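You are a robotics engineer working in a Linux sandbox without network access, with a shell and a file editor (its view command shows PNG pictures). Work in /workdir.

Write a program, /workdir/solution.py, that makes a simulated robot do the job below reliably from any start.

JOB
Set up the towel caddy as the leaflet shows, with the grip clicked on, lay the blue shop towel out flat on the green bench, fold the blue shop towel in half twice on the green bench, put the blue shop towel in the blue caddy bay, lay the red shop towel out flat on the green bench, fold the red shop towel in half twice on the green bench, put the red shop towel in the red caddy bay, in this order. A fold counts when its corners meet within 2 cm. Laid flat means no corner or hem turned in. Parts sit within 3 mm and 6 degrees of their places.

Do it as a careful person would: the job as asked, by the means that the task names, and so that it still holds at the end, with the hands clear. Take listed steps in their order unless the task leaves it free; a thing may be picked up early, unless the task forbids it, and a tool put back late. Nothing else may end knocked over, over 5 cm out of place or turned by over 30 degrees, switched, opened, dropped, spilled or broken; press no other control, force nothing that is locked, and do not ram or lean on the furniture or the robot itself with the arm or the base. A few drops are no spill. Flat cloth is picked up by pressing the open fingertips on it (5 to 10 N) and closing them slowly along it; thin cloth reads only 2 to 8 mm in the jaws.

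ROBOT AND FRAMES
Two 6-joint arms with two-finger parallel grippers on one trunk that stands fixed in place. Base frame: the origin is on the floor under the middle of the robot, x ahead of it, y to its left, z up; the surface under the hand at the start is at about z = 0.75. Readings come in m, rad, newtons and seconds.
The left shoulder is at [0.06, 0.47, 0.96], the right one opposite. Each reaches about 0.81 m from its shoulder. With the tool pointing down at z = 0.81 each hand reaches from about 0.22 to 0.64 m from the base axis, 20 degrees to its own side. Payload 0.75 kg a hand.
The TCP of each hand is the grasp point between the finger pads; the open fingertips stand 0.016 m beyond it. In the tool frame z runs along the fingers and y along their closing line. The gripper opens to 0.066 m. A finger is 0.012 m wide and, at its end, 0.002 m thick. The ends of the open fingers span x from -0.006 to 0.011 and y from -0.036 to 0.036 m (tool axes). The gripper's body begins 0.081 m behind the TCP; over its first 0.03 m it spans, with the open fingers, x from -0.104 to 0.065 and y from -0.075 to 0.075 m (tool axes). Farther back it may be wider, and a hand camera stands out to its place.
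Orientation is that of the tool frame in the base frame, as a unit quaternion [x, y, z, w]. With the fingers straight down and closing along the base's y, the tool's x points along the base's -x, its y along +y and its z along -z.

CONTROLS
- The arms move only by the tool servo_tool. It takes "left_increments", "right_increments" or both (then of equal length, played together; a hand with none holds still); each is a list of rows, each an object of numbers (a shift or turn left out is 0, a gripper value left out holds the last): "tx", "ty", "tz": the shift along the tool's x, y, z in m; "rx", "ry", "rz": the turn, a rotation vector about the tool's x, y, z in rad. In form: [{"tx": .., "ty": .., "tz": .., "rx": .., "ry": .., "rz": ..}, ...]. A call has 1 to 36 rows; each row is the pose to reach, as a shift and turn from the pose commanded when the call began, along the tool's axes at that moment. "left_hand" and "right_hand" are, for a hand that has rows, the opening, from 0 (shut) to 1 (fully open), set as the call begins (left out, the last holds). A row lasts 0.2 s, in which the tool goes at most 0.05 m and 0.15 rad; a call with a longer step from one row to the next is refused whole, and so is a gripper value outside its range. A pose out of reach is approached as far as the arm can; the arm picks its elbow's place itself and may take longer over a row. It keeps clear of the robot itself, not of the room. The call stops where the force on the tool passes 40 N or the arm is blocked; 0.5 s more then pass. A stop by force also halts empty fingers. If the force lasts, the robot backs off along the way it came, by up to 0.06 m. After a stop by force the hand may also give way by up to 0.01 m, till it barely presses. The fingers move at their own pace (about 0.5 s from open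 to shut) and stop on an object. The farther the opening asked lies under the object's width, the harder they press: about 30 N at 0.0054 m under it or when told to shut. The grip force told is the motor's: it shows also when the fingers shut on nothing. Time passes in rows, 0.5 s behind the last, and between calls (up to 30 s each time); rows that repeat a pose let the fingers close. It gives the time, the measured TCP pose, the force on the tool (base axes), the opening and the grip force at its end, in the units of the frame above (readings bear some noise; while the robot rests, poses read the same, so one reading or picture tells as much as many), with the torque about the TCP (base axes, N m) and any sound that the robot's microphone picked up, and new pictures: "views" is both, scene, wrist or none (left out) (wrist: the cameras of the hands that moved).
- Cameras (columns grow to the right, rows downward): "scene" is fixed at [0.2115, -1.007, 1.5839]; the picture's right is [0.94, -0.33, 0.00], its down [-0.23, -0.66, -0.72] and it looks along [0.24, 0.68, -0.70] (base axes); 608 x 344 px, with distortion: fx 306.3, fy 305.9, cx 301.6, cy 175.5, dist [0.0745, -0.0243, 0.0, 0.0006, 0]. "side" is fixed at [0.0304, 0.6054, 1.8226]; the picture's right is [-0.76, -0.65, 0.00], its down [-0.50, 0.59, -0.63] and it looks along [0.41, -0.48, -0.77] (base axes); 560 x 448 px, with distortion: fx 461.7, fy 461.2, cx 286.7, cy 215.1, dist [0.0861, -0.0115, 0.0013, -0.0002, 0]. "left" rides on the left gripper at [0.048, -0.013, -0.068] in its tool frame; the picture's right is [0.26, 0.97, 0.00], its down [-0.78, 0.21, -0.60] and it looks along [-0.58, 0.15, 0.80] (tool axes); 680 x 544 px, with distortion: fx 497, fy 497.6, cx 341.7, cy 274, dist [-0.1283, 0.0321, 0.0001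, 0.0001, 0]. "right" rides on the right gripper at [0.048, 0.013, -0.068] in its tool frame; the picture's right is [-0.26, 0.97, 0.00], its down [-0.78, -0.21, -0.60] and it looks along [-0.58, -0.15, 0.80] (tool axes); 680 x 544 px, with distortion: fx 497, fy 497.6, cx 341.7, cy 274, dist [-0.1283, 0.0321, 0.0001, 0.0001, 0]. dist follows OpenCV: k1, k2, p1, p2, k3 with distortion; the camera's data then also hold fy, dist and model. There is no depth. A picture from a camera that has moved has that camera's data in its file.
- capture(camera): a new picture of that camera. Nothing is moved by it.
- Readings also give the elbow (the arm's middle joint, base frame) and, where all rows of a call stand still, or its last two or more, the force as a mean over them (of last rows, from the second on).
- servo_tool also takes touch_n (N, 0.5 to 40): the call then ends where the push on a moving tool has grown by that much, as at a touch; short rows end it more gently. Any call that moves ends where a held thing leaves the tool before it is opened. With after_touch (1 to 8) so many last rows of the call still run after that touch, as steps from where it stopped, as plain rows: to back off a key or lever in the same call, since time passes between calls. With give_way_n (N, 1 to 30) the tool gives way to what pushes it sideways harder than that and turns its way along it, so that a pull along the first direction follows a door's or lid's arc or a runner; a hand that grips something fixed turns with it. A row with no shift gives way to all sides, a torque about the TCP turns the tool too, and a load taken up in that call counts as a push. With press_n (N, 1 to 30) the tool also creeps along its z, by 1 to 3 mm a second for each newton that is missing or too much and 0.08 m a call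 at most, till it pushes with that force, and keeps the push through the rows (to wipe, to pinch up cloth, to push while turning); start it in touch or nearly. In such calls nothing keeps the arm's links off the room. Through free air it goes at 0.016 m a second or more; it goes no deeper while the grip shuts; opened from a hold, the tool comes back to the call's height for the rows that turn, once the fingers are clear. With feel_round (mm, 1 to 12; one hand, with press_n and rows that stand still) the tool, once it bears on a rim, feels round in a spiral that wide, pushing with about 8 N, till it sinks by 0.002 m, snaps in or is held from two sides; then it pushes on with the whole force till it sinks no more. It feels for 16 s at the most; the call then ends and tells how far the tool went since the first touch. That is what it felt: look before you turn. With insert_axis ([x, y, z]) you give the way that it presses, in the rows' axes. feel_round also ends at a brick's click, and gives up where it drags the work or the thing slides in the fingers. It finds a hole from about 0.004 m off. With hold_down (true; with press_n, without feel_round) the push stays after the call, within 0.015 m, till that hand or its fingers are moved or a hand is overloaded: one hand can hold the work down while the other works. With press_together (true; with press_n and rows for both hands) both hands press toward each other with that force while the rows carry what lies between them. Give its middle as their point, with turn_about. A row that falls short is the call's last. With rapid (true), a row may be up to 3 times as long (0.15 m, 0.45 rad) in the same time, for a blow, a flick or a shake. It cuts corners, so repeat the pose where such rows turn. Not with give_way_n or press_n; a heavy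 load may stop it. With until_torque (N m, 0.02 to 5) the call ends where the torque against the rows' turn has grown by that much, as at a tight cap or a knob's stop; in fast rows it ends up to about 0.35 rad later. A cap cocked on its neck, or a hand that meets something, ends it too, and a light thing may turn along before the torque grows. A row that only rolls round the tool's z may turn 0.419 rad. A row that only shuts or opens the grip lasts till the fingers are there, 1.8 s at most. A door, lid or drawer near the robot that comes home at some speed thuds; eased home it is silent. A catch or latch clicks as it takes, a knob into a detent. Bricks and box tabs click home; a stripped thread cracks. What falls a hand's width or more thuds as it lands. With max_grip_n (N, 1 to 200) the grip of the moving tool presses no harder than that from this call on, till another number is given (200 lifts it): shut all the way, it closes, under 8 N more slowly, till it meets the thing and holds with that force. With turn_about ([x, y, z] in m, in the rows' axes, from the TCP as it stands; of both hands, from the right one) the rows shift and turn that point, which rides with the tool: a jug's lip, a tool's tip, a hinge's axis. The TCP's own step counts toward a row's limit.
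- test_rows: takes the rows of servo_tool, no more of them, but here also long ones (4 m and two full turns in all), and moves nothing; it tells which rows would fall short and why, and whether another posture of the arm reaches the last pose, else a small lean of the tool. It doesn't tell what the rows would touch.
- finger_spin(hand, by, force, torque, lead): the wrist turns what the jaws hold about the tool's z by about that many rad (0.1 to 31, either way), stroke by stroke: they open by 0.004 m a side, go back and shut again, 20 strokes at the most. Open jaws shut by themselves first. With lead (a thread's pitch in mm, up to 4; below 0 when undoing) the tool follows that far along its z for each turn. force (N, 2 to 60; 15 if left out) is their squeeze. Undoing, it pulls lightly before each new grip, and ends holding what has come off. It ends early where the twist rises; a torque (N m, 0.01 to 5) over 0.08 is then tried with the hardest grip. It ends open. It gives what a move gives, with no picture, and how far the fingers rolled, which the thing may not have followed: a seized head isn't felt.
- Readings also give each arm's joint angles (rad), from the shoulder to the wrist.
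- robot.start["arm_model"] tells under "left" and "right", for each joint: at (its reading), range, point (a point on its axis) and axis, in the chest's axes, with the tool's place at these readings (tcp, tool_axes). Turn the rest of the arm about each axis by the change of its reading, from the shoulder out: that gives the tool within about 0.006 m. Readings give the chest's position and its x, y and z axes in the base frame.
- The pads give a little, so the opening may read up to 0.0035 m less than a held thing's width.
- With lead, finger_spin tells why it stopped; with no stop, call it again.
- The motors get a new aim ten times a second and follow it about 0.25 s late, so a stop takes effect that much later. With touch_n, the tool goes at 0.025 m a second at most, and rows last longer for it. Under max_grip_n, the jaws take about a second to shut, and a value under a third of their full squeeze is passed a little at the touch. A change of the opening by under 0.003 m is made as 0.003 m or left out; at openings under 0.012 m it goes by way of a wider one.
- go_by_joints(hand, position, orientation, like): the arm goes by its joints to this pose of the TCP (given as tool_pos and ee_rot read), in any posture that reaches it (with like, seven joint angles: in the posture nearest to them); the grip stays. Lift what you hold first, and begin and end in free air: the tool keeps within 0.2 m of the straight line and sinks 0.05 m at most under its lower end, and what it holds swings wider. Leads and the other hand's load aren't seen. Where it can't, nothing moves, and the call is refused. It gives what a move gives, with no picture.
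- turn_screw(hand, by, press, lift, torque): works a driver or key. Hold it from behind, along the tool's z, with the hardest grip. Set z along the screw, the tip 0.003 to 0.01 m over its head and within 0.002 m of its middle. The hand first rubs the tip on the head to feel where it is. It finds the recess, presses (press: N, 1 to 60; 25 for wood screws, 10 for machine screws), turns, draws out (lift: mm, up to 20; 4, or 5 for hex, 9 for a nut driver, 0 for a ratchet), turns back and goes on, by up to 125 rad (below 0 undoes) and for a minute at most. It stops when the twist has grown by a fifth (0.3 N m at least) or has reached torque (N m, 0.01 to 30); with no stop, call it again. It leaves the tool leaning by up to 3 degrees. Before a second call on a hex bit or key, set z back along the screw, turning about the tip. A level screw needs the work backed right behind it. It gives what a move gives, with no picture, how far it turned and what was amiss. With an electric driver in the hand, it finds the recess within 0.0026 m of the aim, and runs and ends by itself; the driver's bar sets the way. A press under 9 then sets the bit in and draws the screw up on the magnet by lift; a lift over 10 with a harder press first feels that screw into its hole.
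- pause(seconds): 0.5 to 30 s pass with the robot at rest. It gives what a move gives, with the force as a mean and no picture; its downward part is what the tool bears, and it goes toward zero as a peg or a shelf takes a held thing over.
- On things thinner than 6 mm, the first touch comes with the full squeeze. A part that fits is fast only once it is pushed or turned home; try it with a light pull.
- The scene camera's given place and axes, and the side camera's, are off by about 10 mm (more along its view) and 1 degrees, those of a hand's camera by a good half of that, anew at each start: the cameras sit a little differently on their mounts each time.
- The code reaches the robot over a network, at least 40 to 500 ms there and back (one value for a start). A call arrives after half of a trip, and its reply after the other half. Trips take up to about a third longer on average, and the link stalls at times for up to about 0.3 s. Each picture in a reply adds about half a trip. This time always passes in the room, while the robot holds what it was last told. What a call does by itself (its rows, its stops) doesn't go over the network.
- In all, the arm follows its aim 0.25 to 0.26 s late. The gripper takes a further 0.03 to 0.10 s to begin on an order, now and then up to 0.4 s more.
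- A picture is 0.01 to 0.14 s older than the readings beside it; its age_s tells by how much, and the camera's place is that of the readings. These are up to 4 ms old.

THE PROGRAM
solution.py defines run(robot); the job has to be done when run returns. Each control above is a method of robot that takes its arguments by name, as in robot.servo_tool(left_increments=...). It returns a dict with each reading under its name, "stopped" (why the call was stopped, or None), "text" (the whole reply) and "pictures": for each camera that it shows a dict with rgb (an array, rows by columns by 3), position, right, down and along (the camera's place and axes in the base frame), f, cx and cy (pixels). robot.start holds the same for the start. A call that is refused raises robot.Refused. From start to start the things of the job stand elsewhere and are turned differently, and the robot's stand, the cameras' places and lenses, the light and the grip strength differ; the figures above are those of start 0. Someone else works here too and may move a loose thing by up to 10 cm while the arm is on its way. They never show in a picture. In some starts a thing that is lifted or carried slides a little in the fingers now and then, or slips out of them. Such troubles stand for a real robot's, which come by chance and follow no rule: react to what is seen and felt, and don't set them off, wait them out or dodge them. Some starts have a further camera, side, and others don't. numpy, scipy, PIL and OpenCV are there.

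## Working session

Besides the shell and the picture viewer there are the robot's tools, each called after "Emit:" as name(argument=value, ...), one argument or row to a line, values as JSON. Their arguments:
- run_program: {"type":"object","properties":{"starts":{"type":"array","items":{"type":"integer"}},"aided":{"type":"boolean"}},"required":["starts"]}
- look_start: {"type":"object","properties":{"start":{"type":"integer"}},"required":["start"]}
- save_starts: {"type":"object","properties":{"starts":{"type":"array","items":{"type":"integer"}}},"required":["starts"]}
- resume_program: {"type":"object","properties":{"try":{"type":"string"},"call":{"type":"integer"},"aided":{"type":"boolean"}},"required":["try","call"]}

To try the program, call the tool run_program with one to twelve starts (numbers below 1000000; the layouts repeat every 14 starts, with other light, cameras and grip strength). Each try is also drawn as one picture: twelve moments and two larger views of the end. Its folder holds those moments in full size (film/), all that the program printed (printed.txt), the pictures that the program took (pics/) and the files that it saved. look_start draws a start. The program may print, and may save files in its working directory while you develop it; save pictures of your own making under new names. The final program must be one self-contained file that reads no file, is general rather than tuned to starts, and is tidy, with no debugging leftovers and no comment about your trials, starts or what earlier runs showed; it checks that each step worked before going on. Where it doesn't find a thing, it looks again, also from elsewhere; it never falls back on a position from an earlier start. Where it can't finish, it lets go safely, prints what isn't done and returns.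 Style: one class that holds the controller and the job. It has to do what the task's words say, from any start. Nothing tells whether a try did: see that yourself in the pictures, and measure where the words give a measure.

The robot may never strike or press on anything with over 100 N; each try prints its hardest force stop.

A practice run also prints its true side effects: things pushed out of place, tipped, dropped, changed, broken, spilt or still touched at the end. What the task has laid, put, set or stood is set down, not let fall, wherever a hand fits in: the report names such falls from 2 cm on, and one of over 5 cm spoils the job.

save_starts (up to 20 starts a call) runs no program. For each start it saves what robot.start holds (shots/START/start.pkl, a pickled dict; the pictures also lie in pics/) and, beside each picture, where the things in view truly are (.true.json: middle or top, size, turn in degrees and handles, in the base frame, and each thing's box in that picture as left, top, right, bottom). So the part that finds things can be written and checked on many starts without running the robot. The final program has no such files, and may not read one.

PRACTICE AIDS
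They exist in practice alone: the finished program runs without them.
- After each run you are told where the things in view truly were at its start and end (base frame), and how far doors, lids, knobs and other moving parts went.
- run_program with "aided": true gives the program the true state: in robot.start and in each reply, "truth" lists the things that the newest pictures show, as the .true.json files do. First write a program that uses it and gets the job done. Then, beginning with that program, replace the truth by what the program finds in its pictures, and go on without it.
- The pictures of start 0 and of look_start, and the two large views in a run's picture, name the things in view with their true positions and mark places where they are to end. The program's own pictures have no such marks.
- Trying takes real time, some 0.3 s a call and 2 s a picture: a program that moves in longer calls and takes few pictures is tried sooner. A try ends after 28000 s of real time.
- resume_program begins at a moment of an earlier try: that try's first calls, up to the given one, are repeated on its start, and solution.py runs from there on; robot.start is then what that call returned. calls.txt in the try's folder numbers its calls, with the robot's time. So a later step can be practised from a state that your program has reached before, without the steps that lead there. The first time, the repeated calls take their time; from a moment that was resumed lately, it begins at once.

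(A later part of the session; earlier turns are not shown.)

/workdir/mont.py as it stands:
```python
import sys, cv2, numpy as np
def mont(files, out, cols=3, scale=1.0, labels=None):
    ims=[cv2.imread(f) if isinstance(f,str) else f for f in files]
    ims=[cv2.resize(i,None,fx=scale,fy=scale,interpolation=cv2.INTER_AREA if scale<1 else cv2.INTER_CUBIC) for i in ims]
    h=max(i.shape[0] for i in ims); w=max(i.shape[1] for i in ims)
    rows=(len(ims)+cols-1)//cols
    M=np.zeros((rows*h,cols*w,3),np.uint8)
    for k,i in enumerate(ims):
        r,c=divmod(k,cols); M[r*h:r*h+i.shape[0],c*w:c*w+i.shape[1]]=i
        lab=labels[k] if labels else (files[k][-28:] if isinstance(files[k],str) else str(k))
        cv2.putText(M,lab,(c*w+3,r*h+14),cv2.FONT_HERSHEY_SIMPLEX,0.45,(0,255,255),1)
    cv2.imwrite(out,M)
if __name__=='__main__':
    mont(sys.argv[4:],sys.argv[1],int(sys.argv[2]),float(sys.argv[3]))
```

```bash
cd /workdir && cat src/p6_towel_vision.py && cat exp1.py devrun.py solution.py
```

```text
    # ---------------------------------------------------------------- seeing a towel

    def views_of(self, place, distance=0.42):
        """Views of a place on the bench from three sides."""
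        views = []
        for hand, slant in TOWEL_VIEWS:
            self.park(HANDS[hand == "left"])
            pose = self.vantage(hand, at(place, 0), distance, slant)
            if pose is not None and self.try_jump(hand, pose):
                views.append(self.look(hand))
        return views

    @staticmethod
    def votes_for(colour, view, points):
        """1 where the view shows cloth at the points, -1 where it shows the ground, else 0."""
        pixels = pixels_of(view, points)
        seen, cloth, green, wood = (sample(view.masks[kind], pixels) for kind in ("seen", colour, "green", "wood"))
        return cv2.GaussianBlur(seen * (cloth - np.maximum(green, wood) * (1 - cloth)), (0, 0), 0.8)

    def outline_towel(self, colour, views, place, height=0.001):
        """The towel's footprint and its outline, anticlockwise in steps of a millimetre. None if there is none.

        A raised edge lies elsewhere in each view, a flat one doesn't; blur is that spread, in mm.
        """
        points = grid(np.subtract(place[:2], 0.3), np.add(place[:2], 0.3), 0.001, height)
        votes = np.array([self.votes_for(colour, view, points) for view in views])
        outer = (votes.max(0) > 0.3) & (points[..., 0] < 0.82) & (points[..., 1] < 0.53)
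        inner = outer & (votes.min(0) > -0.3)
        most = cv2.morphologyEx((outer & (votes.mean(0) > 0.05)).astype(np.uint8), cv2.MORPH_OPEN, np.ones((3, 3)))
        contour = max(cv2.findContours(most, cv2.RETR_EXTERNAL, cv2.CHAIN_APPROX_NONE)[0], key=cv2.contourArea,
                      default=None)
        if contour is None or cv2.contourArea(contour) < 8000:
            return None
        most = cv2.drawContours(np.zeros_like(most), [contour], 0, 1, -1) > 0
        ring = ndimage.gaussian_filter1d(contour[:, 0, ::-1].astype(float), 1.2, axis=0, mode="wrap")
        lengths = np.r_[0, np.cumsum(np.linalg.norm(np.diff(ring, axis=0, append=ring[:1]), axis=1))]
        ring = np.transpose([np.interp(np.arange(lengths[-1] - 0.5), lengths[:-1], x, period=lengths[-1])
                             for x in ring.T])
        outward = unit(np.roll(ring, -4, 0) - np.roll(ring, 4, 0))[:, ::-1] * [1, -1]
        blur = sum(ndimage.map_coordinates((outer & ~inner).astype(np.float32), (ring + k * outward).T, order=1)
                   for k in range(-7, 8))
        outline = at(points[0, 0], 0) + 0.001 * np.c_[ring + 0.5 * outward, np.zeros(len(ring))]
        return SimpleNamespace(colour=colour, points=points, inner=inner & most, outer=outer, outline=outline,
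                               blur=blur, area=most.sum() * 1e-6, centre=at(points[most].mean(0), 0))

    def find_towel(self, colour, guess=None):
        """Looks for the towel, first where it is expected."""
        for place in ([] if guess is None else [guess]) + TOWEL_PLACES:
            for _ in range(3):
                views = self.views_of(place)
                towel = self.outline_towel(colour, views, place) if views else None
                if not towel:
                    break
                if np.linalg.norm(towel.centre[:2] - place[:2]) < 0.06 + max(0.0, 0.05 - towel.area):
                    return self.seen(towel, views)
                place = towel.centre
        raise JobError(f"the {colour} towel is not to be seen")

    def unmoved(self, towel, view, point):
        """Whether the view shows the towel round this point as it was mapped."""
        near = np.linalg.norm(towel.points[..., :2] - point[:2], axis=2) < 0.045
        votes = self.votes_for(towel.colour, view, towel.points)
        cloth = votes[near & ndimage.binary_erosion(towel.inner, iterations=4)]
        ground = votes[near & ~ndimage.binary_dilation(towel.outer, iterations=4)]
        self.log("unmoved", len(cloth), (cloth < -0.5).mean(), len(ground), (ground > 0.5).mean() if len(ground) else 0)
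        return (cloth < -0.5).sum() <= 0.12 * len(cloth) and (ground > 0.5).sum() <= 0.35 * len(ground)

    @staticmethod
    def corners_of(towel):
        """The outline's corners, each with its two legs and with how unlike a flat corner of the cloth it is."""
        def shifted(steps):
            return np.roll(towel.outline, -steps, 0)

        ahead, behind = unit(shifted(22) - shifted(5)), unit(shifted(-22) - shifted(-5))
        sine = np.cross(ahead, behind)[:, 2]
        angle = np.arctan2(sine, (ahead * behind).sum(1)) % (2 * np.pi)
        tips = shifted(5) + ahead * (np.cross(shifted(-5) - shifted(5), behind)[:, 2] / np.maximum(sine, 0.3))[:, None]
        blunt = np.linalg.norm(tips - towel.outline, axis=1)
        tip_blur, leg_blur = (ndimage.uniform_filter1d(towel.blur, size, mode="wrap") for size in (13, 45))
        doubt = np.abs(angle - np.pi / 2) / 0.45 + np.maximum(blunt - 0.002, 0) / 0.003 + tip_blur / 4 + leg_blur / 4
        best = np.flatnonzero(doubt == ndimage.minimum_filter1d(doubt, 61, mode="wrap"))
        return sorted((SimpleNamespace(index=k, point=towel.outline[k], ahead=ahead[k], behind=behind[k], doubt=doubt[k])
                       for k in best), key=lambda corner: corner.doubt)

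    @staticmethod
    def quad_of(towel):
        """The towel as a four-sided figure: its corners anticlockwise, and each side's length and blur."""
        angle = np.radians(cv2.minAreaRect(towel.outline[:, :2].astype(np.float32))[2])
        tips = [int(np.argmax(towel.outline @ heading(angle + (k + 0.5) * np.pi / 2))) for k in range(4)]
        corners = towel.outline[tips]
        blurs = [np.roll(towel.blur, -start)[:(end - start) % len(towel.blur) + 1].mean()
                 for start, end in zip(tips, np.roll(tips, -1))]
        return SimpleNamespace(corners=corners, blurs=np.array(blurs),
                               sides=np.linalg.norm(np.roll(corners, -1, 0) - corners, axis=1))

    def folds_of(self, towel):
        """How often the towel is neatly folded in half, as far as its outline tells. None if it lies otherwise."""
        quad = self.quad_of(towel)
        if np.abs(quad.sides - SIDE).max() < 0.028 and towel.area > 0.89 * SIDE ** 2 and quad.blurs.max() < 6:
            return 0
        for folds, width in ((1, SIDE), (2, SIDE / 2)):
            if np.abs(np.sort(quad.sides) - [SIDE / 2 - 0.01, SIDE / 2 - 0.005, width, width]).max() < 0.022:
                return folds
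        return None
from devrun import *
ARC = [(0.1, 0.11), (0.3, 0.29), (0.5, 0.40), (0.7, 0.31), (0.87, 0.16), (0.97, 0.05), (1.0, 0.0)]
class Exp(Dev):
    want=None
    def true_corners(s,c): return np.array(s.true(c+' shop towel')['own_corners'])
    def choose_hem(s,towel,boldness):
        if not s.want: return super().choose_hem(towel,boldness)
        C=s.true_corners(towel.colour); K=s.corners_of(towel)[:8]
        first,second=[min(K,key=lambda k:np.linalg.norm((k.point-C[i])[:2])) for i in s.want]
        n=len(towel.blur)
        if (second.index-first.index)%n>n/2: first,second=second,first
        ends=sorted([s.hem_at(first,1,second.point),s.hem_at(second,-1,first.point)],key=lambda e:-e[0][1])
        return SimpleNamespace(doubt=0,ends=ends,grips=s.plan_grips(dict(zip(HANDS,ends)),.2))
    def fold_h(s,towel,folds,inset,place,bite=.028):
        (fr,fl,nl,nr),angle=s.square_of(towel,SIDE/(folds+1))
        ins=[inset,inset]
        if folds:
            C=s.true_corners(towel.colour); ins[int(C[:,1].mean()>towel.centre[1])]=.018
        plans=[]
        for left,right,inside in ((fl,fr,bite),(nl,nr,-place)):
            along=unit(left-right); inward=np.cross(UP,along); half=np.linalg.norm(fl-fr)/2; mid=(left+right)/2+inside*inward
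            if folds and inside<0: mid=mid+((nl-fl if ins[0]>.02 else nr-fr)@along-(nl+nr-fl-fr)@along/2)*along
            plans.append(s.plan_grips({'left':(mid+(half-ins[0])*along+.001*(folds+1)*UP,-along,inward),'right':(mid-(half-ins[1])*along+.001*(folds+1)*UP,along,inward)},.2,.018*(inside>0)))
        grips,goals=plans
        s.log('plan',angle,[p and [g.pitch for g in p.values()] for p in plans])
        if not grips or not goals or abs(angle)>.3: return s.slide_towel(towel,towel.centre,WORK-[.012,0,0],angle),False
        wide=bite+.008
        s.approach(towel,{h:s.grip_pose(g,-wide/2) for h,g in grips.items()},wide/JAW)
        s.sweep(grips,np.linspace(wide,.006,5),.07,4); s.truth('scooped')
        routes={}
        for h,g in goals.items():
            start,end=s.pose(h),s.grip_pose(g,0,.009); L=np.linalg.norm(end[0]-start[0])
            routes[h]=[raised(blend(start,end,f),z*L) for f,z in ARC]
        s.carry(routes,.12); s.truth('laid'); s.log('widths',[s.width(h) for h in HANDS])
        s.let_go(HANDS,.45)
        return s.find_towel(towel.colour,(towel.centre+(nl+nr)/2)/2),True
    def do_fold(s,towel,folds,how):
        for _ in range(3):
            if how[0]=='H':
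                towel,done=s.fold_h(towel,folds,*how[1:])
            else:
                a=towel.area; towel=s.fold(towel,folds); done=towel.area<.8*a
            if done: break
        s.log('RESULT',folds+1,how,s.gaps(towel.colour,folds+1)); s.mark(f'{towel.colour}_fold{folds+1}')
        return towel
    def gaps(s,c,n):
        C=s.true_corners(c)*1000; D=lambda a,b,k:round(np.linalg.norm((C[a]-C[b])[:k]))
        if n==1: return min([[(D(a,b,2),D(a,b,3)) for a,b in P] for P in (((0,1),(2,3)),((0,3),(1,2)))])
        return [max(D(a,b,k) for a in range(4) for b in range(4)) for k in (2,3)]
import sys,pickle,time,os; sys.path.insert(0,'/workdir')
from job import *
del run
import job
np.set_printoptions(linewidth=200,suppress=True,precision=4,legacy='1.25')
r=np.radians
SKIP=('left_','right_','chest','time_s','stops so','left joints allow','right joints allow')
class Counting:
    """robot proxy that counts calls"""
    def __init__(s,robot,n=0): s._r=robot; s.n=n; s.start=robot.start; s.Refused=robot.Refused; s.truth=None; s.t=0
    def __getattr__(s,k):
        f=getattr(s._r,k)
        def g(*a,**kw):
            s.n+=1; o=f(*a,**kw)
            if o.get('truth'): s.truth=o['truth']
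            s.t=o.get('time_s',s.t)
            odd=[l[:400] for l in o.get('text','').split('\n') if l and not l.startswith(SKIP)]
            if odd and k not in ('capture','test_rows'): print(f'[{s.n}] TEXT',odd,file=open('log.txt','a'))
            return o
        return g
def tidy(x):
    if isinstance(x,np.ndarray): return tidy(x.tolist())
    if isinstance(x,(list,tuple)): return [tidy(y) for y in x]
    if isinstance(x,dict): return {k:tidy(y) for k,y in x.items()}
    if isinstance(x,(float,np.floating)): return float(f'{x:.3g}') if abs(x)<1 and abs(x)>=5e-4 else round(float(x),1)
    return x
class Dev(TowelJob):
    def log(s,*a):
        with open('log.txt','a') as f: print(f'[{s.robot.n} {s.robot.t:.0f}s]',*map(tidy,a),file=f)
    def save(s,name):
        d={k:v for k,v in s.__dict__.items() if k not in ('robot','state')}
        pickle.dump((d,s.robot.n),open(name+'.pkl','wb')); s.log('saved',name,'call',s.robot.n)
    @classmethod
    def load(c,robot,f):
        d,n=pickle.load(open(f,'rb')); s=c.__new__(c); s.chance=np.random.default_rng(0); s.__dict__.update(d); s.robot=Counting(robot,n); s.state=robot.start; return s
    def follow(s,paths,*a,**k):
        o=super().follow(paths,*a,**k)
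        m={h:gap(p[-1],s.pose(h)) for h,p in paths.items()}
        if o or any(np.abs(x[:3]).max()>.005 for x in m.values()): s.log('MISS',o,{h:(x[:3]*1000).round().tolist() for h,x in m.items()})
        return o
    def rel(s,pose):
        p=compose(invert(s.caddy),pose); return (p[0]*1000).round(1).tolist(),np.degrees(turn_of(p[1])).round(1).tolist()
    def txt(s): return txt(s)
    def seen(s,towel,views):
        t=s.robot.truth and s.true(towel.colour+' shop towel'); q=s.quad_of(towel)
        s.log('SEEN',towel.colour,'area',towel.area/SIDE**2,'sides',(q.sides*1000).round().astype(int),'blur',q.blurs.round(1),'doubt',[round(c.doubt,1) for c in s.corners_of(towel)[:5]],
              'TRUE',t and ((np.array(t['own_corners'])*1000-[0,0,750]).round().astype(int),t['lies_open'],t['top_z'],'maxd',round(1000*max(np.linalg.norm(np.subtract(a,b)) for a in t['own_corners'] for b in t['own_corners']))))
        cv2.imwrite(f'o_{s.robot.n:03d}.png',draw_towel(s,towel,views,t)); return towel
    def truth(s,tag):
        if not s.robot.truth: return
        s.robot.capture(camera='side' if s.has_side else 'scene')
        c=getattr(s,'colour','blue'); t=s.true(c+' shop towel')
        if t:
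            C=np.array(t['own_corners'])*1000-[0,0,750]
            s.log('TRUE',tag,C.round().astype(int),t['lies_open'],t['top_z'],'maxd',round(max(np.linalg.norm(a-b) for a in C for b in C)))
    has_side=False
    def find_towel(s,c,*a): s.colour=c; return super().find_towel(c,*a)
    def mark(s,part): s.save(getattr(part,'name',part).replace(' ','_'))
    def look(s,hand):
        v=super().look(hand); os.makedirs('views',exist_ok=True)
        pickle.dump((strip(v),s.caddy,getattr(s,'held',None),s.robot.truth),open(f'views/{s.robot.n:03d}.pkl','wb')); return v
    def true(s,name):
        T=s.robot.truth; T=T['things'] if isinstance(T,dict) else T
        for t in T:
            if t['name']==name: return t
import traceback
def guarded(f):
    def run(robot):
        try: f(robot)
        except Exception:
            open('log.txt','a').write(traceback.format_exc()); print('FAILED see log')
    return run
def tw(s,c='blue',cam='side'):
    o=s.robot.capture(camera=cam); t=s.true(c+' shop towel')
    s.log(c,t and (t['own_corners'],t['lies_open'],t['top_z'])); return t
def tip_pose(point,R,h=0.0):
    return (at(point,h)-R@[0.0039,0,0.0155],R)
def pinch(s,grips,opening=0.5,force=7,**kw):
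    s.move({h:(p[0]+0.03*UP,p[1]) for h,p in grips.items()},grip={h:opening for h in grips})
    paths={h:[(p[0]+z*UP,p[1]) for z in (0.018,0.008,0.002,0,0,0,0)] for h,p in grips.items()}
    s.follow(paths,forces={h:np.outer([0,0,0,.4,.8,1,1],-force*UP) for h in grips})
    for h in grips: s.log(h,'pressed',gap(grips[h],s.pose(h))*1000,s.state[h+'_contact_force'])
    s.hold(list(grips),1,grip={h:0 for h in grips},**kw)
    for h in grips: s.log(h,'shut',gap(grips[h],s.pose(h))*1000,s.width(h),s.state[h+'_gripper_force'])
def ortho(views,centre,half=0.24,step=0.0008,h=0.001):
    G=grid(np.array(centre[:2])-half,np.array(centre[:2])+half,step,h); acc=0; w=0
    for v in views:
        px=pixels_of(v,G); m=(sample(v.masks['seen'],px)>0.99)*(1.0 if v is views[0] else 1e-3)+1e-7; acc=acc+sample(v.rgb,px)*m[...,None]; w=w+m
    return np.ascontiguousarray(np.clip(acc/w[...,None],0,255).astype(np.uint8)[::-1,::-1,::-1])
def snap(s,hand,centre,c='blue',d=0.42,half=0.24,two=False):
    centre=at(centre,0); V=[]
    for spin in (3,-1.5 if hand=='right' else 1.5)[:1+two]:
        s.jump(hand,s.vantage(hand,centre,d,(0,0),spin)); V.append(s.look(hand))
    step=half/300; im=ortho(V,centre,half,step); t=s.robot.truth and s.true(c+' shop towel')
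    if t:
        s.log(c,t['own_corners'],t['lies_open'],t['top_z'])
        for k,p in enumerate(t['own_corners']):
            u=(int((centre[1]+half-p[1])/step),int((centre[0]+half-p[0])/step)); cv2.circle(im,u,3,(0,255,255),1); cv2.putText(im,str(k),(u[0]+6,u[1]),0,0.4,(0,255,255))
    cv2.imwrite(f'o_{s.robot.n:03d}.png',im); return t
def corners(s,c='blue'):
    C=np.array(s.true(c+' shop towel')['own_corners']); C[:,2]=.75; return C
def two(x,z,half,yc=0.0,lean=0,pitch=10):
    """both hands holding a hem along y, closing along x; lean>0: fingers point to +x. x,z are of the fingertips"""
    out={}
    for h,sd in (('left',1),('right',-1)):
        R=turn([0,-r(lean),0])@hand_down(-sd*np.pi/2,r(pitch)); out[h]=tip_pose([x,yc+sd*half],R,z)
    return out
def seq(*L): return {h:[l[h] for l in L] for h in L[0]}
def hemgrips(A,B,inward,inset=0.016,w=0.03,out=0.004,pitch=10):
    """A left corner, B right corner"""
    G={}; e=unit(B-A); n=np.cross(UP,e); n*=np.sign(n@inward)
    for h,P,d in (('left',A,e),('right',B,-e)):
        G[h]=tip_pose(P+d*inset+n*(w/2-out),hand_down(bearing(d),r(pitch)))
    return G
def scoop(s,h,edge_pt,n,R0,w=0.036,out=0.008,tilt=0,force=4,steps=4,still=1.0,log=True):
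    """edge_pt on the hem, n inward. R0 vertical hand with tool y along +-n. tilt>0: fingers point inward."""
    R=turn(np.cross(n,UP)*r(tilt))@R0; y=R[:,1]*np.sign(R[:,1]@n)
    def at_width(wk):
        outer=at(edge_pt,0)+n*(-out+(w-wk)*(0.5+0.5*still)*np.cos(r(tilt)))
        return (outer+y*wk/2-R@[.0039,0,.0155]+UP*.002*np.sin(r(tilt)),R)
    P=at_width(w); s.jump(h,(P[0]+.08*UP,R)); s.move({h:(P[0]+0.03*UP,R)},grip={h:w/JAW})
    s.follow({h:[(P[0]+z*UP,R) for z in (0.018,0.008,0.002,0,0,0)]},forces={h:np.outer([0,0,0,.4,.8,1],-force*UP)})
    s.log('pressed',gap(P,s.pose(h))[:3]*1000)
    if log: s.look(h)
    for wk in np.linspace(w,0.006,steps+1)[1:]:
        P=at_width(wk); s.follow({h:[P]},forces={h:-force*UP},grip={h:wk/JAW if wk>.0061 else 0},max_grip_n=30)
        if log and wk<w*.6 and wk>.0061: s.look(h)
    s.log('shut',gap(P,s.pose(h))[:3]*1000,s.width(h),s.state[h+'_gripper_force'])
    if log: s.look(h)
    return P
def tip_of(P): return P[0]+P[1]@[.0039,0,.0155]
def arc(P,d,D,lean=0,end=.008,pitch=0):
    out=[]
    for f,hh in ((.1,.11),(.3,.29),(.5,.40),(.7,.31),(.87,.16),(.97,.05),(1,0)):
        R=turn(np.cross(UP,d)*r(lean)*max(0,2*f-1))@P[1]@turn([0,-r(pitch)*min(1,2*f),0])
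        out.append(tip_pose(tip_of(P)+d*D*f,R,hh*D+end*f))
    return out
def aim(s,hand,target,d,az,tilt,spin0=None):
    """tool pose whose camera looks at target from distance d, looking toward bearing az, tilt from vertical"""
    arm=s.arms[hand]; best=None
    for spin in sorted(np.arange(-3.1,3.15,.15),key=lambda a:abs(wrap(a-(spin0 or 0)))):
        R=turn(-tilt*heading(az+np.pi/2))@turn([0,0,az+spin+np.pi/2])@np.diag([1.,-1,-1])
        P=compose((target-d*R[:,2],R),invert(arm.mount)); q=s.posture(hand,P,.1)
        body=P[0]+np.array(list(itertools.product((-.105,.07),(-.075,.075),(-.081,-.14))))@P[1].T
        tips=P[0]+np.array([[0,.036,.016],[0,-.036,.016]])@P[1].T
        if q is not None and s.clear_of_room(P) and body[:,2].min()>.835 and tips[:,2].min()>.80 and P[0][0]>.2: return P
def strip(v):
    import copy; w=copy.copy(v); w.rgb=np.clip(v.rgb,0,255).astype(np.uint8); w.masks={'seen':v.masks['seen']>0}; return w
def txt(s): return [l[:200] for l in s.state['text'].split('\n') if l and not l.startswith(SKIP)]
def cp(s,u,v,z,yaw=0,pitch=0):
    R=hand_down(r(yaw),r(pitch)); return compose(s.caddy,(np.array([u,v,z])/1000-R@[.0039,0,.0155],R))
def where(s,h='right'): return (tip_of(compose(invert(s.caddy),s.pose(h)))*1000).round(1)
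def tr(s,*names):
    s.robot.capture(camera='side')
    for n in names:
        t=s.true(n); c=s.true('towel caddy'); s.log(n,t and ((np.array(t['centre'])-[*c['centre'][:2],.75])@turn([0,0,r(c['yaw']+90)])*1000,t['yaw']-c['yaw'],t['tilt'],t['foot_top_z']),c['centre'],c['yaw'])
X=np.array([1.,0,0]); Y=np.array([0,1.,0])
def pat(s,h,p,force=8,yaw=0,pitch=0,z=.002):
    P=tip_pose(p,hand_down(r(yaw),r(pitch)),z)
    s.jump(h,raised(P,.07)); s.move({h:raised(P,.03)},grip={h:0})
    s.follow({h:[raised(P,z) for z in (.018,.008,.002,0,0,0,0)]},forces={h:np.outer([0,0,0,.4,.8,1,1],-force*UP)})
    s.log('pat',gap(P,s.pose(h))[:3]*1000); s.move({h:raised(P,.07)})
def cs(s,c='blue'):
    t=tw(s,c); C=np.array(t['own_corners']); return C
def slide(s,h,p0,yaw0,p1,yaw1,force=3,n=14,opening=1.0,z=.002):
    P=tip_pose(p0,hand_down(r(yaw0)),z); Q=tip_pose(p1,hand_down(r(yaw1)),z)
    s.jump(h,raised(P,.07)); s.move({h:raised(P,.03)},grip={h:opening})
    s.follow({h:[raised(P,z) for z in (.018,.008,.002,0,0)]},forces={h:np.outer([0,0,0,.5,1],-force*UP)})
    s.log('down',gap(P,s.pose(h))[:3]*1000)
    s.follow({h:[blend(P,Q,k/n) for k in range(1,n+1)]+[Q]},forces={h:-force*UP})
    s.log('slid',gap(Q,s.pose(h))*1000); s.move({h:raised(Q,.07)})
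def low(point,R,h=0.0):
    """tool pose with the fingertips' middle over point and their lowest corner at height h"""
    P=tip_pose(point,R,h); return raised(P,.005*abs(R[2,0]))
def scoop2(s,G,n,w=0.036,out=0.008,tilt=4,force=4,steps=4,jump=True):
    """G: hand -> (point on hem, R0)"""
    def at_width(h,wk):
        R=turn(np.cross(n,UP)*r(tilt))@G[h][1]
        return low(G[h][0]+n*(-out+w-wk/2),R,wk/2*np.sin(r(tilt)))
    P={h:at_width(h,w) for h in G}
    if jump:
        for h in G: s.jump(h,nudge(P[h],np.r_[0,.03*(1 if h=='left' else -1),.08,0,0,0]))
    s.move({h:raised(P[h],.03) for h in G},grip={h:w/JAW for h in G})
    s.follow({h:[raised(P[h],z) for z in (0.018,0.008,0.002,0,0,0)] for h in G},forces={h:np.outer([0,0,0,.4,.8,1],-force*UP) for h in G})
    s.log('pressed',[gap(P[h],s.pose(h))[:3]*1000 for h in G])
    for wk in np.linspace(w,0.006,steps+1)[1:]:
        P={h:at_width(h,wk) for h in G}; s.follow({h:[P[h]] for h in G},forces={h:-force*UP for h in G},grip={h:wk/JAW if wk>.0061 else 0 for h in G},max_grip_n=30)
    s.hold(list(G),2)
    s.log('shut',[(gap(P[h],s.pose(h))[:3]*1000,s.width(h)) for h in G])
    return P
def arc2(P,T,lean=20,end=.008,shape=((.1,.11),(.3,.29),(.5,.40),(.7,.31),(.87,.16),(.97,.05),(1,0))):
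    a=tip_of(P); d=np.r_[(T-a)[:2],0]; D=np.linalg.norm(d)
    return [low(a+d*f,turn(np.cross(UP,d/D)*r(lean)*max(0,2*f-1))@P[1],hh*D+end*f) for f,hh in shape]
def views3(s,c=(.41,-.02),d=.42):
    V=[]
    for h,L in (('left',(((-.3,.5),2.0),((-.35,-.45),0.5))),('right',(((-.3,-.5),-2.0),))):
        for slant,spin in L:
            P=s.vantage(h,at(c,0),d,slant,spin)
            s.log(h,slant,spin,P is not None and (compose(P,s.arms[h].mount)[0]))
            if P is not None and s.try_jump(h,P): V.append(s.look(h))
        s.park(h)
    return V
def views3(s,c=(.41,-.02),d=.43,h='left',park=True):
    V=[]
    for slant,spin in (((.3,.6),2.5),((-.6,.25),-1.0),((-.1,-.45),1.5)):
        P=s.vantage(h,at(c,0),d,slant,spin)
        s.log(h,slant,spin,P is not None and (compose(P,s.arms[h].mount)[0]-at(c,0)))
        if P is not None and s.try_jump(h,P): V.append(s.look(h))
    if park: s.park(h)
    step=.25/300; im=ortho(V,at(c,0),.25,step); t=tw(s)
    cv2.imwrite(f'o_{s.robot.n:03d}.png',im)
    return V,t
def cpinch(s,G,w=.026,inset=.018,pitch=15,force=6):
    """G: hand->(corner, inward angle)"""
    P={h:low(np.array([*c[:2],0])+inset*heading(a),hand_down(a,r(pitch))) for h,(c,a) in G.items()}
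    for h in P: s.jump(h,raised(P[h],.09))
    pinch(s,P,w/JAW,force=force,max_grip_n=30)
    return P
def both(x,z,half,yaw,pitch=10,yc=-.02):
    return {h:tip_pose([x,yc+sd*half],hand_down(-sd*r(yaw),r(pitch)),z) for h,sd in (('left',1),('right',-1))}

def draw_towel(s,towel,views,t=None,half=.2):
    c=towel.centre; step=half/200; im=ortho(views[::-1],c,half,step); im=np.clip(im*1.25,0,255).astype(np.uint8)
    uv=lambda p:(int(round((c[1]+half-p[1])/step-1)),int(round((c[0]+half-p[0])/step-1)))
    cols=cv2.applyColorMap(np.clip(towel.blur/7*255,0,255).astype(np.uint8)[:,None],cv2.COLORMAP_JET)[:,0]
    for p,q in list(zip(towel.outline,cols))[::5]: cv2.circle(im,uv(p),0,q.tolist(),-1)
    for k in s.corners_of(towel)[:5]:
        if k.doubt<5: u=uv(k.point); cv2.putText(im,f'{k.doubt:.1f}',(u[0]+4,u[1]+14),0,.4,(255,255,255))
    for k,p in enumerate(t['own_corners'] if t else []):
        u=uv(p); cv2.circle(im,u,3,(0,255,255),1); cv2.putText(im,str(k),(u[0]+5,u[1]-3),0,0.35,(0,255,255))
    cv2.putText(im,f'{c[0]:.2f},{c[1]:.2f}'+(f' {t["lies_open"]}' if t else ''),(5,392),0,.4,(255,255,255))
    return im
def tc(s,c='blue',tag=''):
    s.robot.capture(camera='side' if 'side' in s.robot.start.get('pictures',{'side':1}) or True else 'scene'); t=s.true(c+' shop towel')
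    s.log('TRUE',tag,t and ((np.array(t['own_corners'])*1000-[0,0,750]).round().astype(int),t['lies_open'],t['top_z'])); return t and np.array(t['own_corners'])
def iron(s,grips,inside=.036,reach=.058,tilt=-.03,force=3,steps=5,jump=False):
    def poses(w): return {h:s.hem_pose(g,inside-w/2,w/2*np.sin(abs(tilt)),tilt) for h,g in grips.items()}
    P=poses(.004)
    if jump:
        mid=np.mean([p[0] for p in P.values()],0)
        for h,p in P.items(): s.jump(h,(p[0]+.09*UP+.03*unit(p[0]-mid),p[1]))
    s.move({h:raised(p,.04) for h,p in P.items()},grip=dict.fromkeys(P,0.0))
    s.touch_down(P,force)
    for w in np.linspace(.004,reach,steps+1)[1:]:
        s.follow({h:[p] for h,p in poses(w).items()},forces=dict.fromkeys(P,-force*UP),grip=dict.fromkeys(P,w/JAW))
    s.hold(list(P),1)
    s.log('ironed',[(gap(poses(reach)[h],s.pose(h))[:3]*1000,s.width(h)) for h in P])
    s.move({h:s.pose(h)[0]+.08*UP for h in P},speed=.15)
def midpinch(s,towel,spots,pitch,bite=.030,force=7):
    P={h:fingertips_over(p,hand_down(bearing(a),pitch),.001) for h,(p,a) in spots.items()}
    s.approach(towel,P,bite/JAW); s.touch_down(P,force)
    s.hold(list(P),2,grip=dict.fromkeys(P,0.0),max_grip_n=30)
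    s.log('pinched',[(gap(P[h],s.pose(h))[:3]*1000,s.width(h)) for h in P]); return P
DRAPE=[(0.0,.150),(.04,.135),(.09,.11),(.14,.07),(.19,.03),(.23,.006)]
def drape(s,P,start,way,half=None,shape=DRAPE,c='blue'):
    """P poses; start: middle point where the lay begins; way: unit direction"""
    mid=np.mean([fingertips_of(p) for p in P.values()],0)
    def at_(pt,z): return {h:fingertips_over(at(pt,0)+fingertips_of(p)-mid,p[1],z) for h,p in P.items()}
    s.carry(seq(at_(mid,.06),at_(mid,shape[0][1]),at_(start,shape[0][1])),.12); s.hold(list(P),2); tc(s,c,'hanging')
    s.carry(seq(*[at_(np.array(start)+d*np.array(way),z) for d,z in shape[1:]]),.12); tc(s,c,'laid')
    s.log('width',[s.width(h) for h in P]); s.let_go(list(P)); tc(s,c,'released')
def prep(s):
    n=unit([1,1,0])
    g=SimpleNamespace(point=at((.293,-.134),0),inward=n,along=np.cross(UP,n),pitch=0.0)
    s.park('left')
    iron(s,{'right':g},inside=.045,reach=.064,tilt=-.015,jump=True); s.hold(['right'],grip={'right':1.0})
    towel=s.find_towel('blue',WORK)
    C=s.quad_of(towel).corners; o=np.argsort(C[:,0]); near=C[o[:2]]; far=C[o[2:]]; near=near[np.argsort(-near[:,1])]; far=far[np.argsort(-far[:,1])]
    M=near+unit(far-near)*.137; e=unit(M[1]-M[0])
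    P=midpinch(s,towel,{'left':(M[0]+.02*e,e),'right':(M[1]-.02*e,-e)},.2)
    drape(s,P,(.50,-.02),(-1,0),shape=[(0.0,.150),(.035,.135),(.08,.11),(.125,.07),(.17,.03),(.21,.006)])
    towel=s.find_towel('blue',(.36,-.02)); s.mark('fold1'); return towel
def quad4(s,towel):
    C=s.quad_of(towel).corners; o=np.argsort(C[:,0]); near=C[o[:2]]; far=C[o[2:]]; return near[np.argsort(-near[:,1])],far[np.argsort(-far[:,1])]
def iron2(s,pair,centre,turnby=.6):
    G={}
    for h,p,q in zip(HANDS,pair,pair[::-1]):
        e=unit(q-p); n=np.cross(UP,e); n*=np.sign(n@(centre-p)); inward=unit(n*np.cos(turnby)+e*np.sin(turnby)); along=unit(e-(e@inward)*inward)
        G[h]=SimpleNamespace(point=p+.003*along,inward=inward,along=along,pitch=0.1 if p[0]<.45 else .35)
    iron(s,G,inside=.048,reach=.064,tilt=-.015,jump=True); s.hold(HANDS,grip=dict.fromkeys(HANDS,1.0))
SHALLOW=[(0.0,.142),(.02,.127),(.07,.115),(.12,.10),(.165,.075),(.21,.04),(.245,.006)]
def drape2(s,P,start,way,lean,shape,c='blue'):
    mid=np.mean([fingertips_of(p) for p in P.values()],0); T=turn(lean*np.cross(UP,[*way,0]))
    def at_(pt,z,R): return {h:fingertips_over(at(pt,0)+fingertips_of(p)-mid,R@p[1],z) for h,p in P.items()}
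    I=np.eye(3)
    s.carry(seq(at_(mid,.06,I),at_(mid,shape[0][1],I),at_(start,shape[0][1],T)),.12); s.hold(list(P),2); tc(s,c,'hanging')
    s.carry(seq(*[at_(np.array(start)+d*np.array(way),z,T) for d,z in shape[1:]]),.12); tc(s,c,'laid')
    s.log('width',[s.width(h) for h in P],[s.joints(h) for h in P])
    s.follow({h:[s.arms[h].goal]*3 for h in P},grip=dict.fromkeys(P,.25))
    s.move({h:[s.pose(h)[0]-.05*s.pose(h)[1][:,2],s.pose(h)[0]-.05*s.pose(h)[1][:,2]+.06*UP] for h in P},speed=.12)
    s.hold(list(P),grip=dict.fromkeys(P,1.0)); tc(s,c,'released')
def axis_of(s,towel):
    C=s.quad_of(towel).corners; d=np.roll(C,-1,0)-C; k=np.argmax(np.abs(d[:,1])); a=unit(d[k]-d[k-2]); a=np.cross(a,UP); return C.mean(0),a*np.sign(a[0])
def stow2(s,towel,c='blue',force=7):
    m,a=axis_of(s,towel); s.survey(BAY_VIEWS[c][:1])
    P=midpinch(s,towel,{'right':(at(m,.004),a)},0,bite=.066,force=force); tc(s,c,'pinched'); s.look('right')
    B=lambda z:compose(s.caddy,fingertips_at((LABELS[c],0,z),hand_down(0.0)))
    s.carry({'right':[raised(P['right'],.11),B(.115)]},.1); tc(s,c,'over bay'); s.look('right'); s.log(s.width('right'))
    s.move({'right':B(.04)},.08); s.touch_down({'right':B(.011)},3); tc(s,c,'down')
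    for w in (.3,.55,.8,1): s.follow({'right':[B(.011)]},forces={'right':-3*UP},grip={'right':w})
    s.hold(['right'],1); tc(s,c,'spread')
    s.move({'right':B(.12)},.1); s.log('stowed',s.is_stowed(c))
import sys; sys.path.insert(0,'/workdir')
from exp1 import *
K=int(os.getcwd().split('start')[-1])
M=('M',)
PLAN={15:(M,M),16:(M,('H',.042,.024)),17:(M,('H',.030,.020)),19:(('H',.042,.024),('H',.042,.024)),20:(('H',.042,.024),M),21:(('H',.030,.020),('H',.030,.020)),
      22:(('H',.056,.026),('H',.050,.026)),23:(('H',.016,.015),('H',.042,.024)),26:(('H',.056,.026),M),27:(M,M)}
@guarded
def run(robot):
    s=Exp(Counting(robot)); s.has_side='side' in robot.start['pictures']
    s.calibrate(); s.save('cal')
    s.want=(2,3); towel=s.spread(s.find_towel('blue'),0); s.want=None; s.mark('flat')
    TUNE.smooth=1; towel=s.smooth(towel); s.mark('smooth')
    towel=s.do_fold(towel,0,PLAN[K][0])
    job.DRAPE[:]=[(0.0,1.32),(.2,1.17),(.7,1.05),(1.3,.9),(1.7,.68),(2.05,.36),(2.3,.07)]; TUNE.ways[1]=(-1,0,.515)
    if K==27: TUNE.bites=(.03,.05)
    towel=s.do_fold(towel,1,PLAN[K][1])
    if PLAN[K][1][0]=='H': TUNE.ways[1]=(1,0,0)
    s.stow(towel); s.log('stowed',s.is_stowed('blue')); s.log('RESULT 3',s.gaps('blue',2))
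```

```bash
cd /workdir && cat so.py lg.sh && ls runs/042_start20 runs/042_start20/pics | head -80 && python3 so.py 042 8 0.5
```

```text
import sys,glob,os,cv2
from mont import mont
fs=sum([sorted(glob.glob(f'/workdir/runs/{k}*/o_*.png')) for k in sys.argv[1].split(',')],[])
if len(sys.argv)>4: fs=eval('fs['+sys.argv[4]+']')
mont(fs,'/workdir/v/a.png',int(sys.argv[2]),float(sys.argv[3]),[f.split('/')[-2][:3]+f.split('/')[-2][9:]+' '+os.path.basename(f)[2:-4] for f in fs]); print(len(fs))
#!/bin/bash
# lg.sh RUN pattern [width]
for d in /workdir/runs/$1*; do echo "== $(basename $d)"; grep -E "${2:-.}" $d/log.txt | cut -c1-${3:-220}; done
runs/042_start20:
blue_fold1.pkl
blue_fold2.pkl
cal.pkl
calls.txt
film
film.png
flat.pkl
log.txt
o_048.png
o_066.png
o_088.png
o_110.png
o_136.png
o_154.png
o_179.png
o_197.png
pics
printed.txt
smooth.pkl
solution.py
views

runs/042_start20/pics:
000_left.json
000_left.png
000_right.json
000_right.png
000_scene.json
000_scene.png
000_side.json
000_side.png
003_right.json
003_right.png
006_right.json
006_right.png
008_right.json
008_right.png
010_right.json
010_right.png
013_right.json
013_right.png
015_right.json
015_right.png
018_right.json
018_right.png
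020_right.json
020_right.png
023_right.json
023_right.png
027_left.json
027_left.png
029_left.json
029_left.png
032_left.json
032_left.png
034_left.json
034_left.png
037_left.json
037_left.png
039_left.json
039_left.png
043_right.json
043_right.png
047_left.json
047_left.png
050_left.json
050_left.png
053_right.json
053_right.png
057_left.json
057_left.png
059_left.json
059_left.png
063_left.json
063_left.png
075_right.json
075_right.png
079_left.json
079_left.png
75
```

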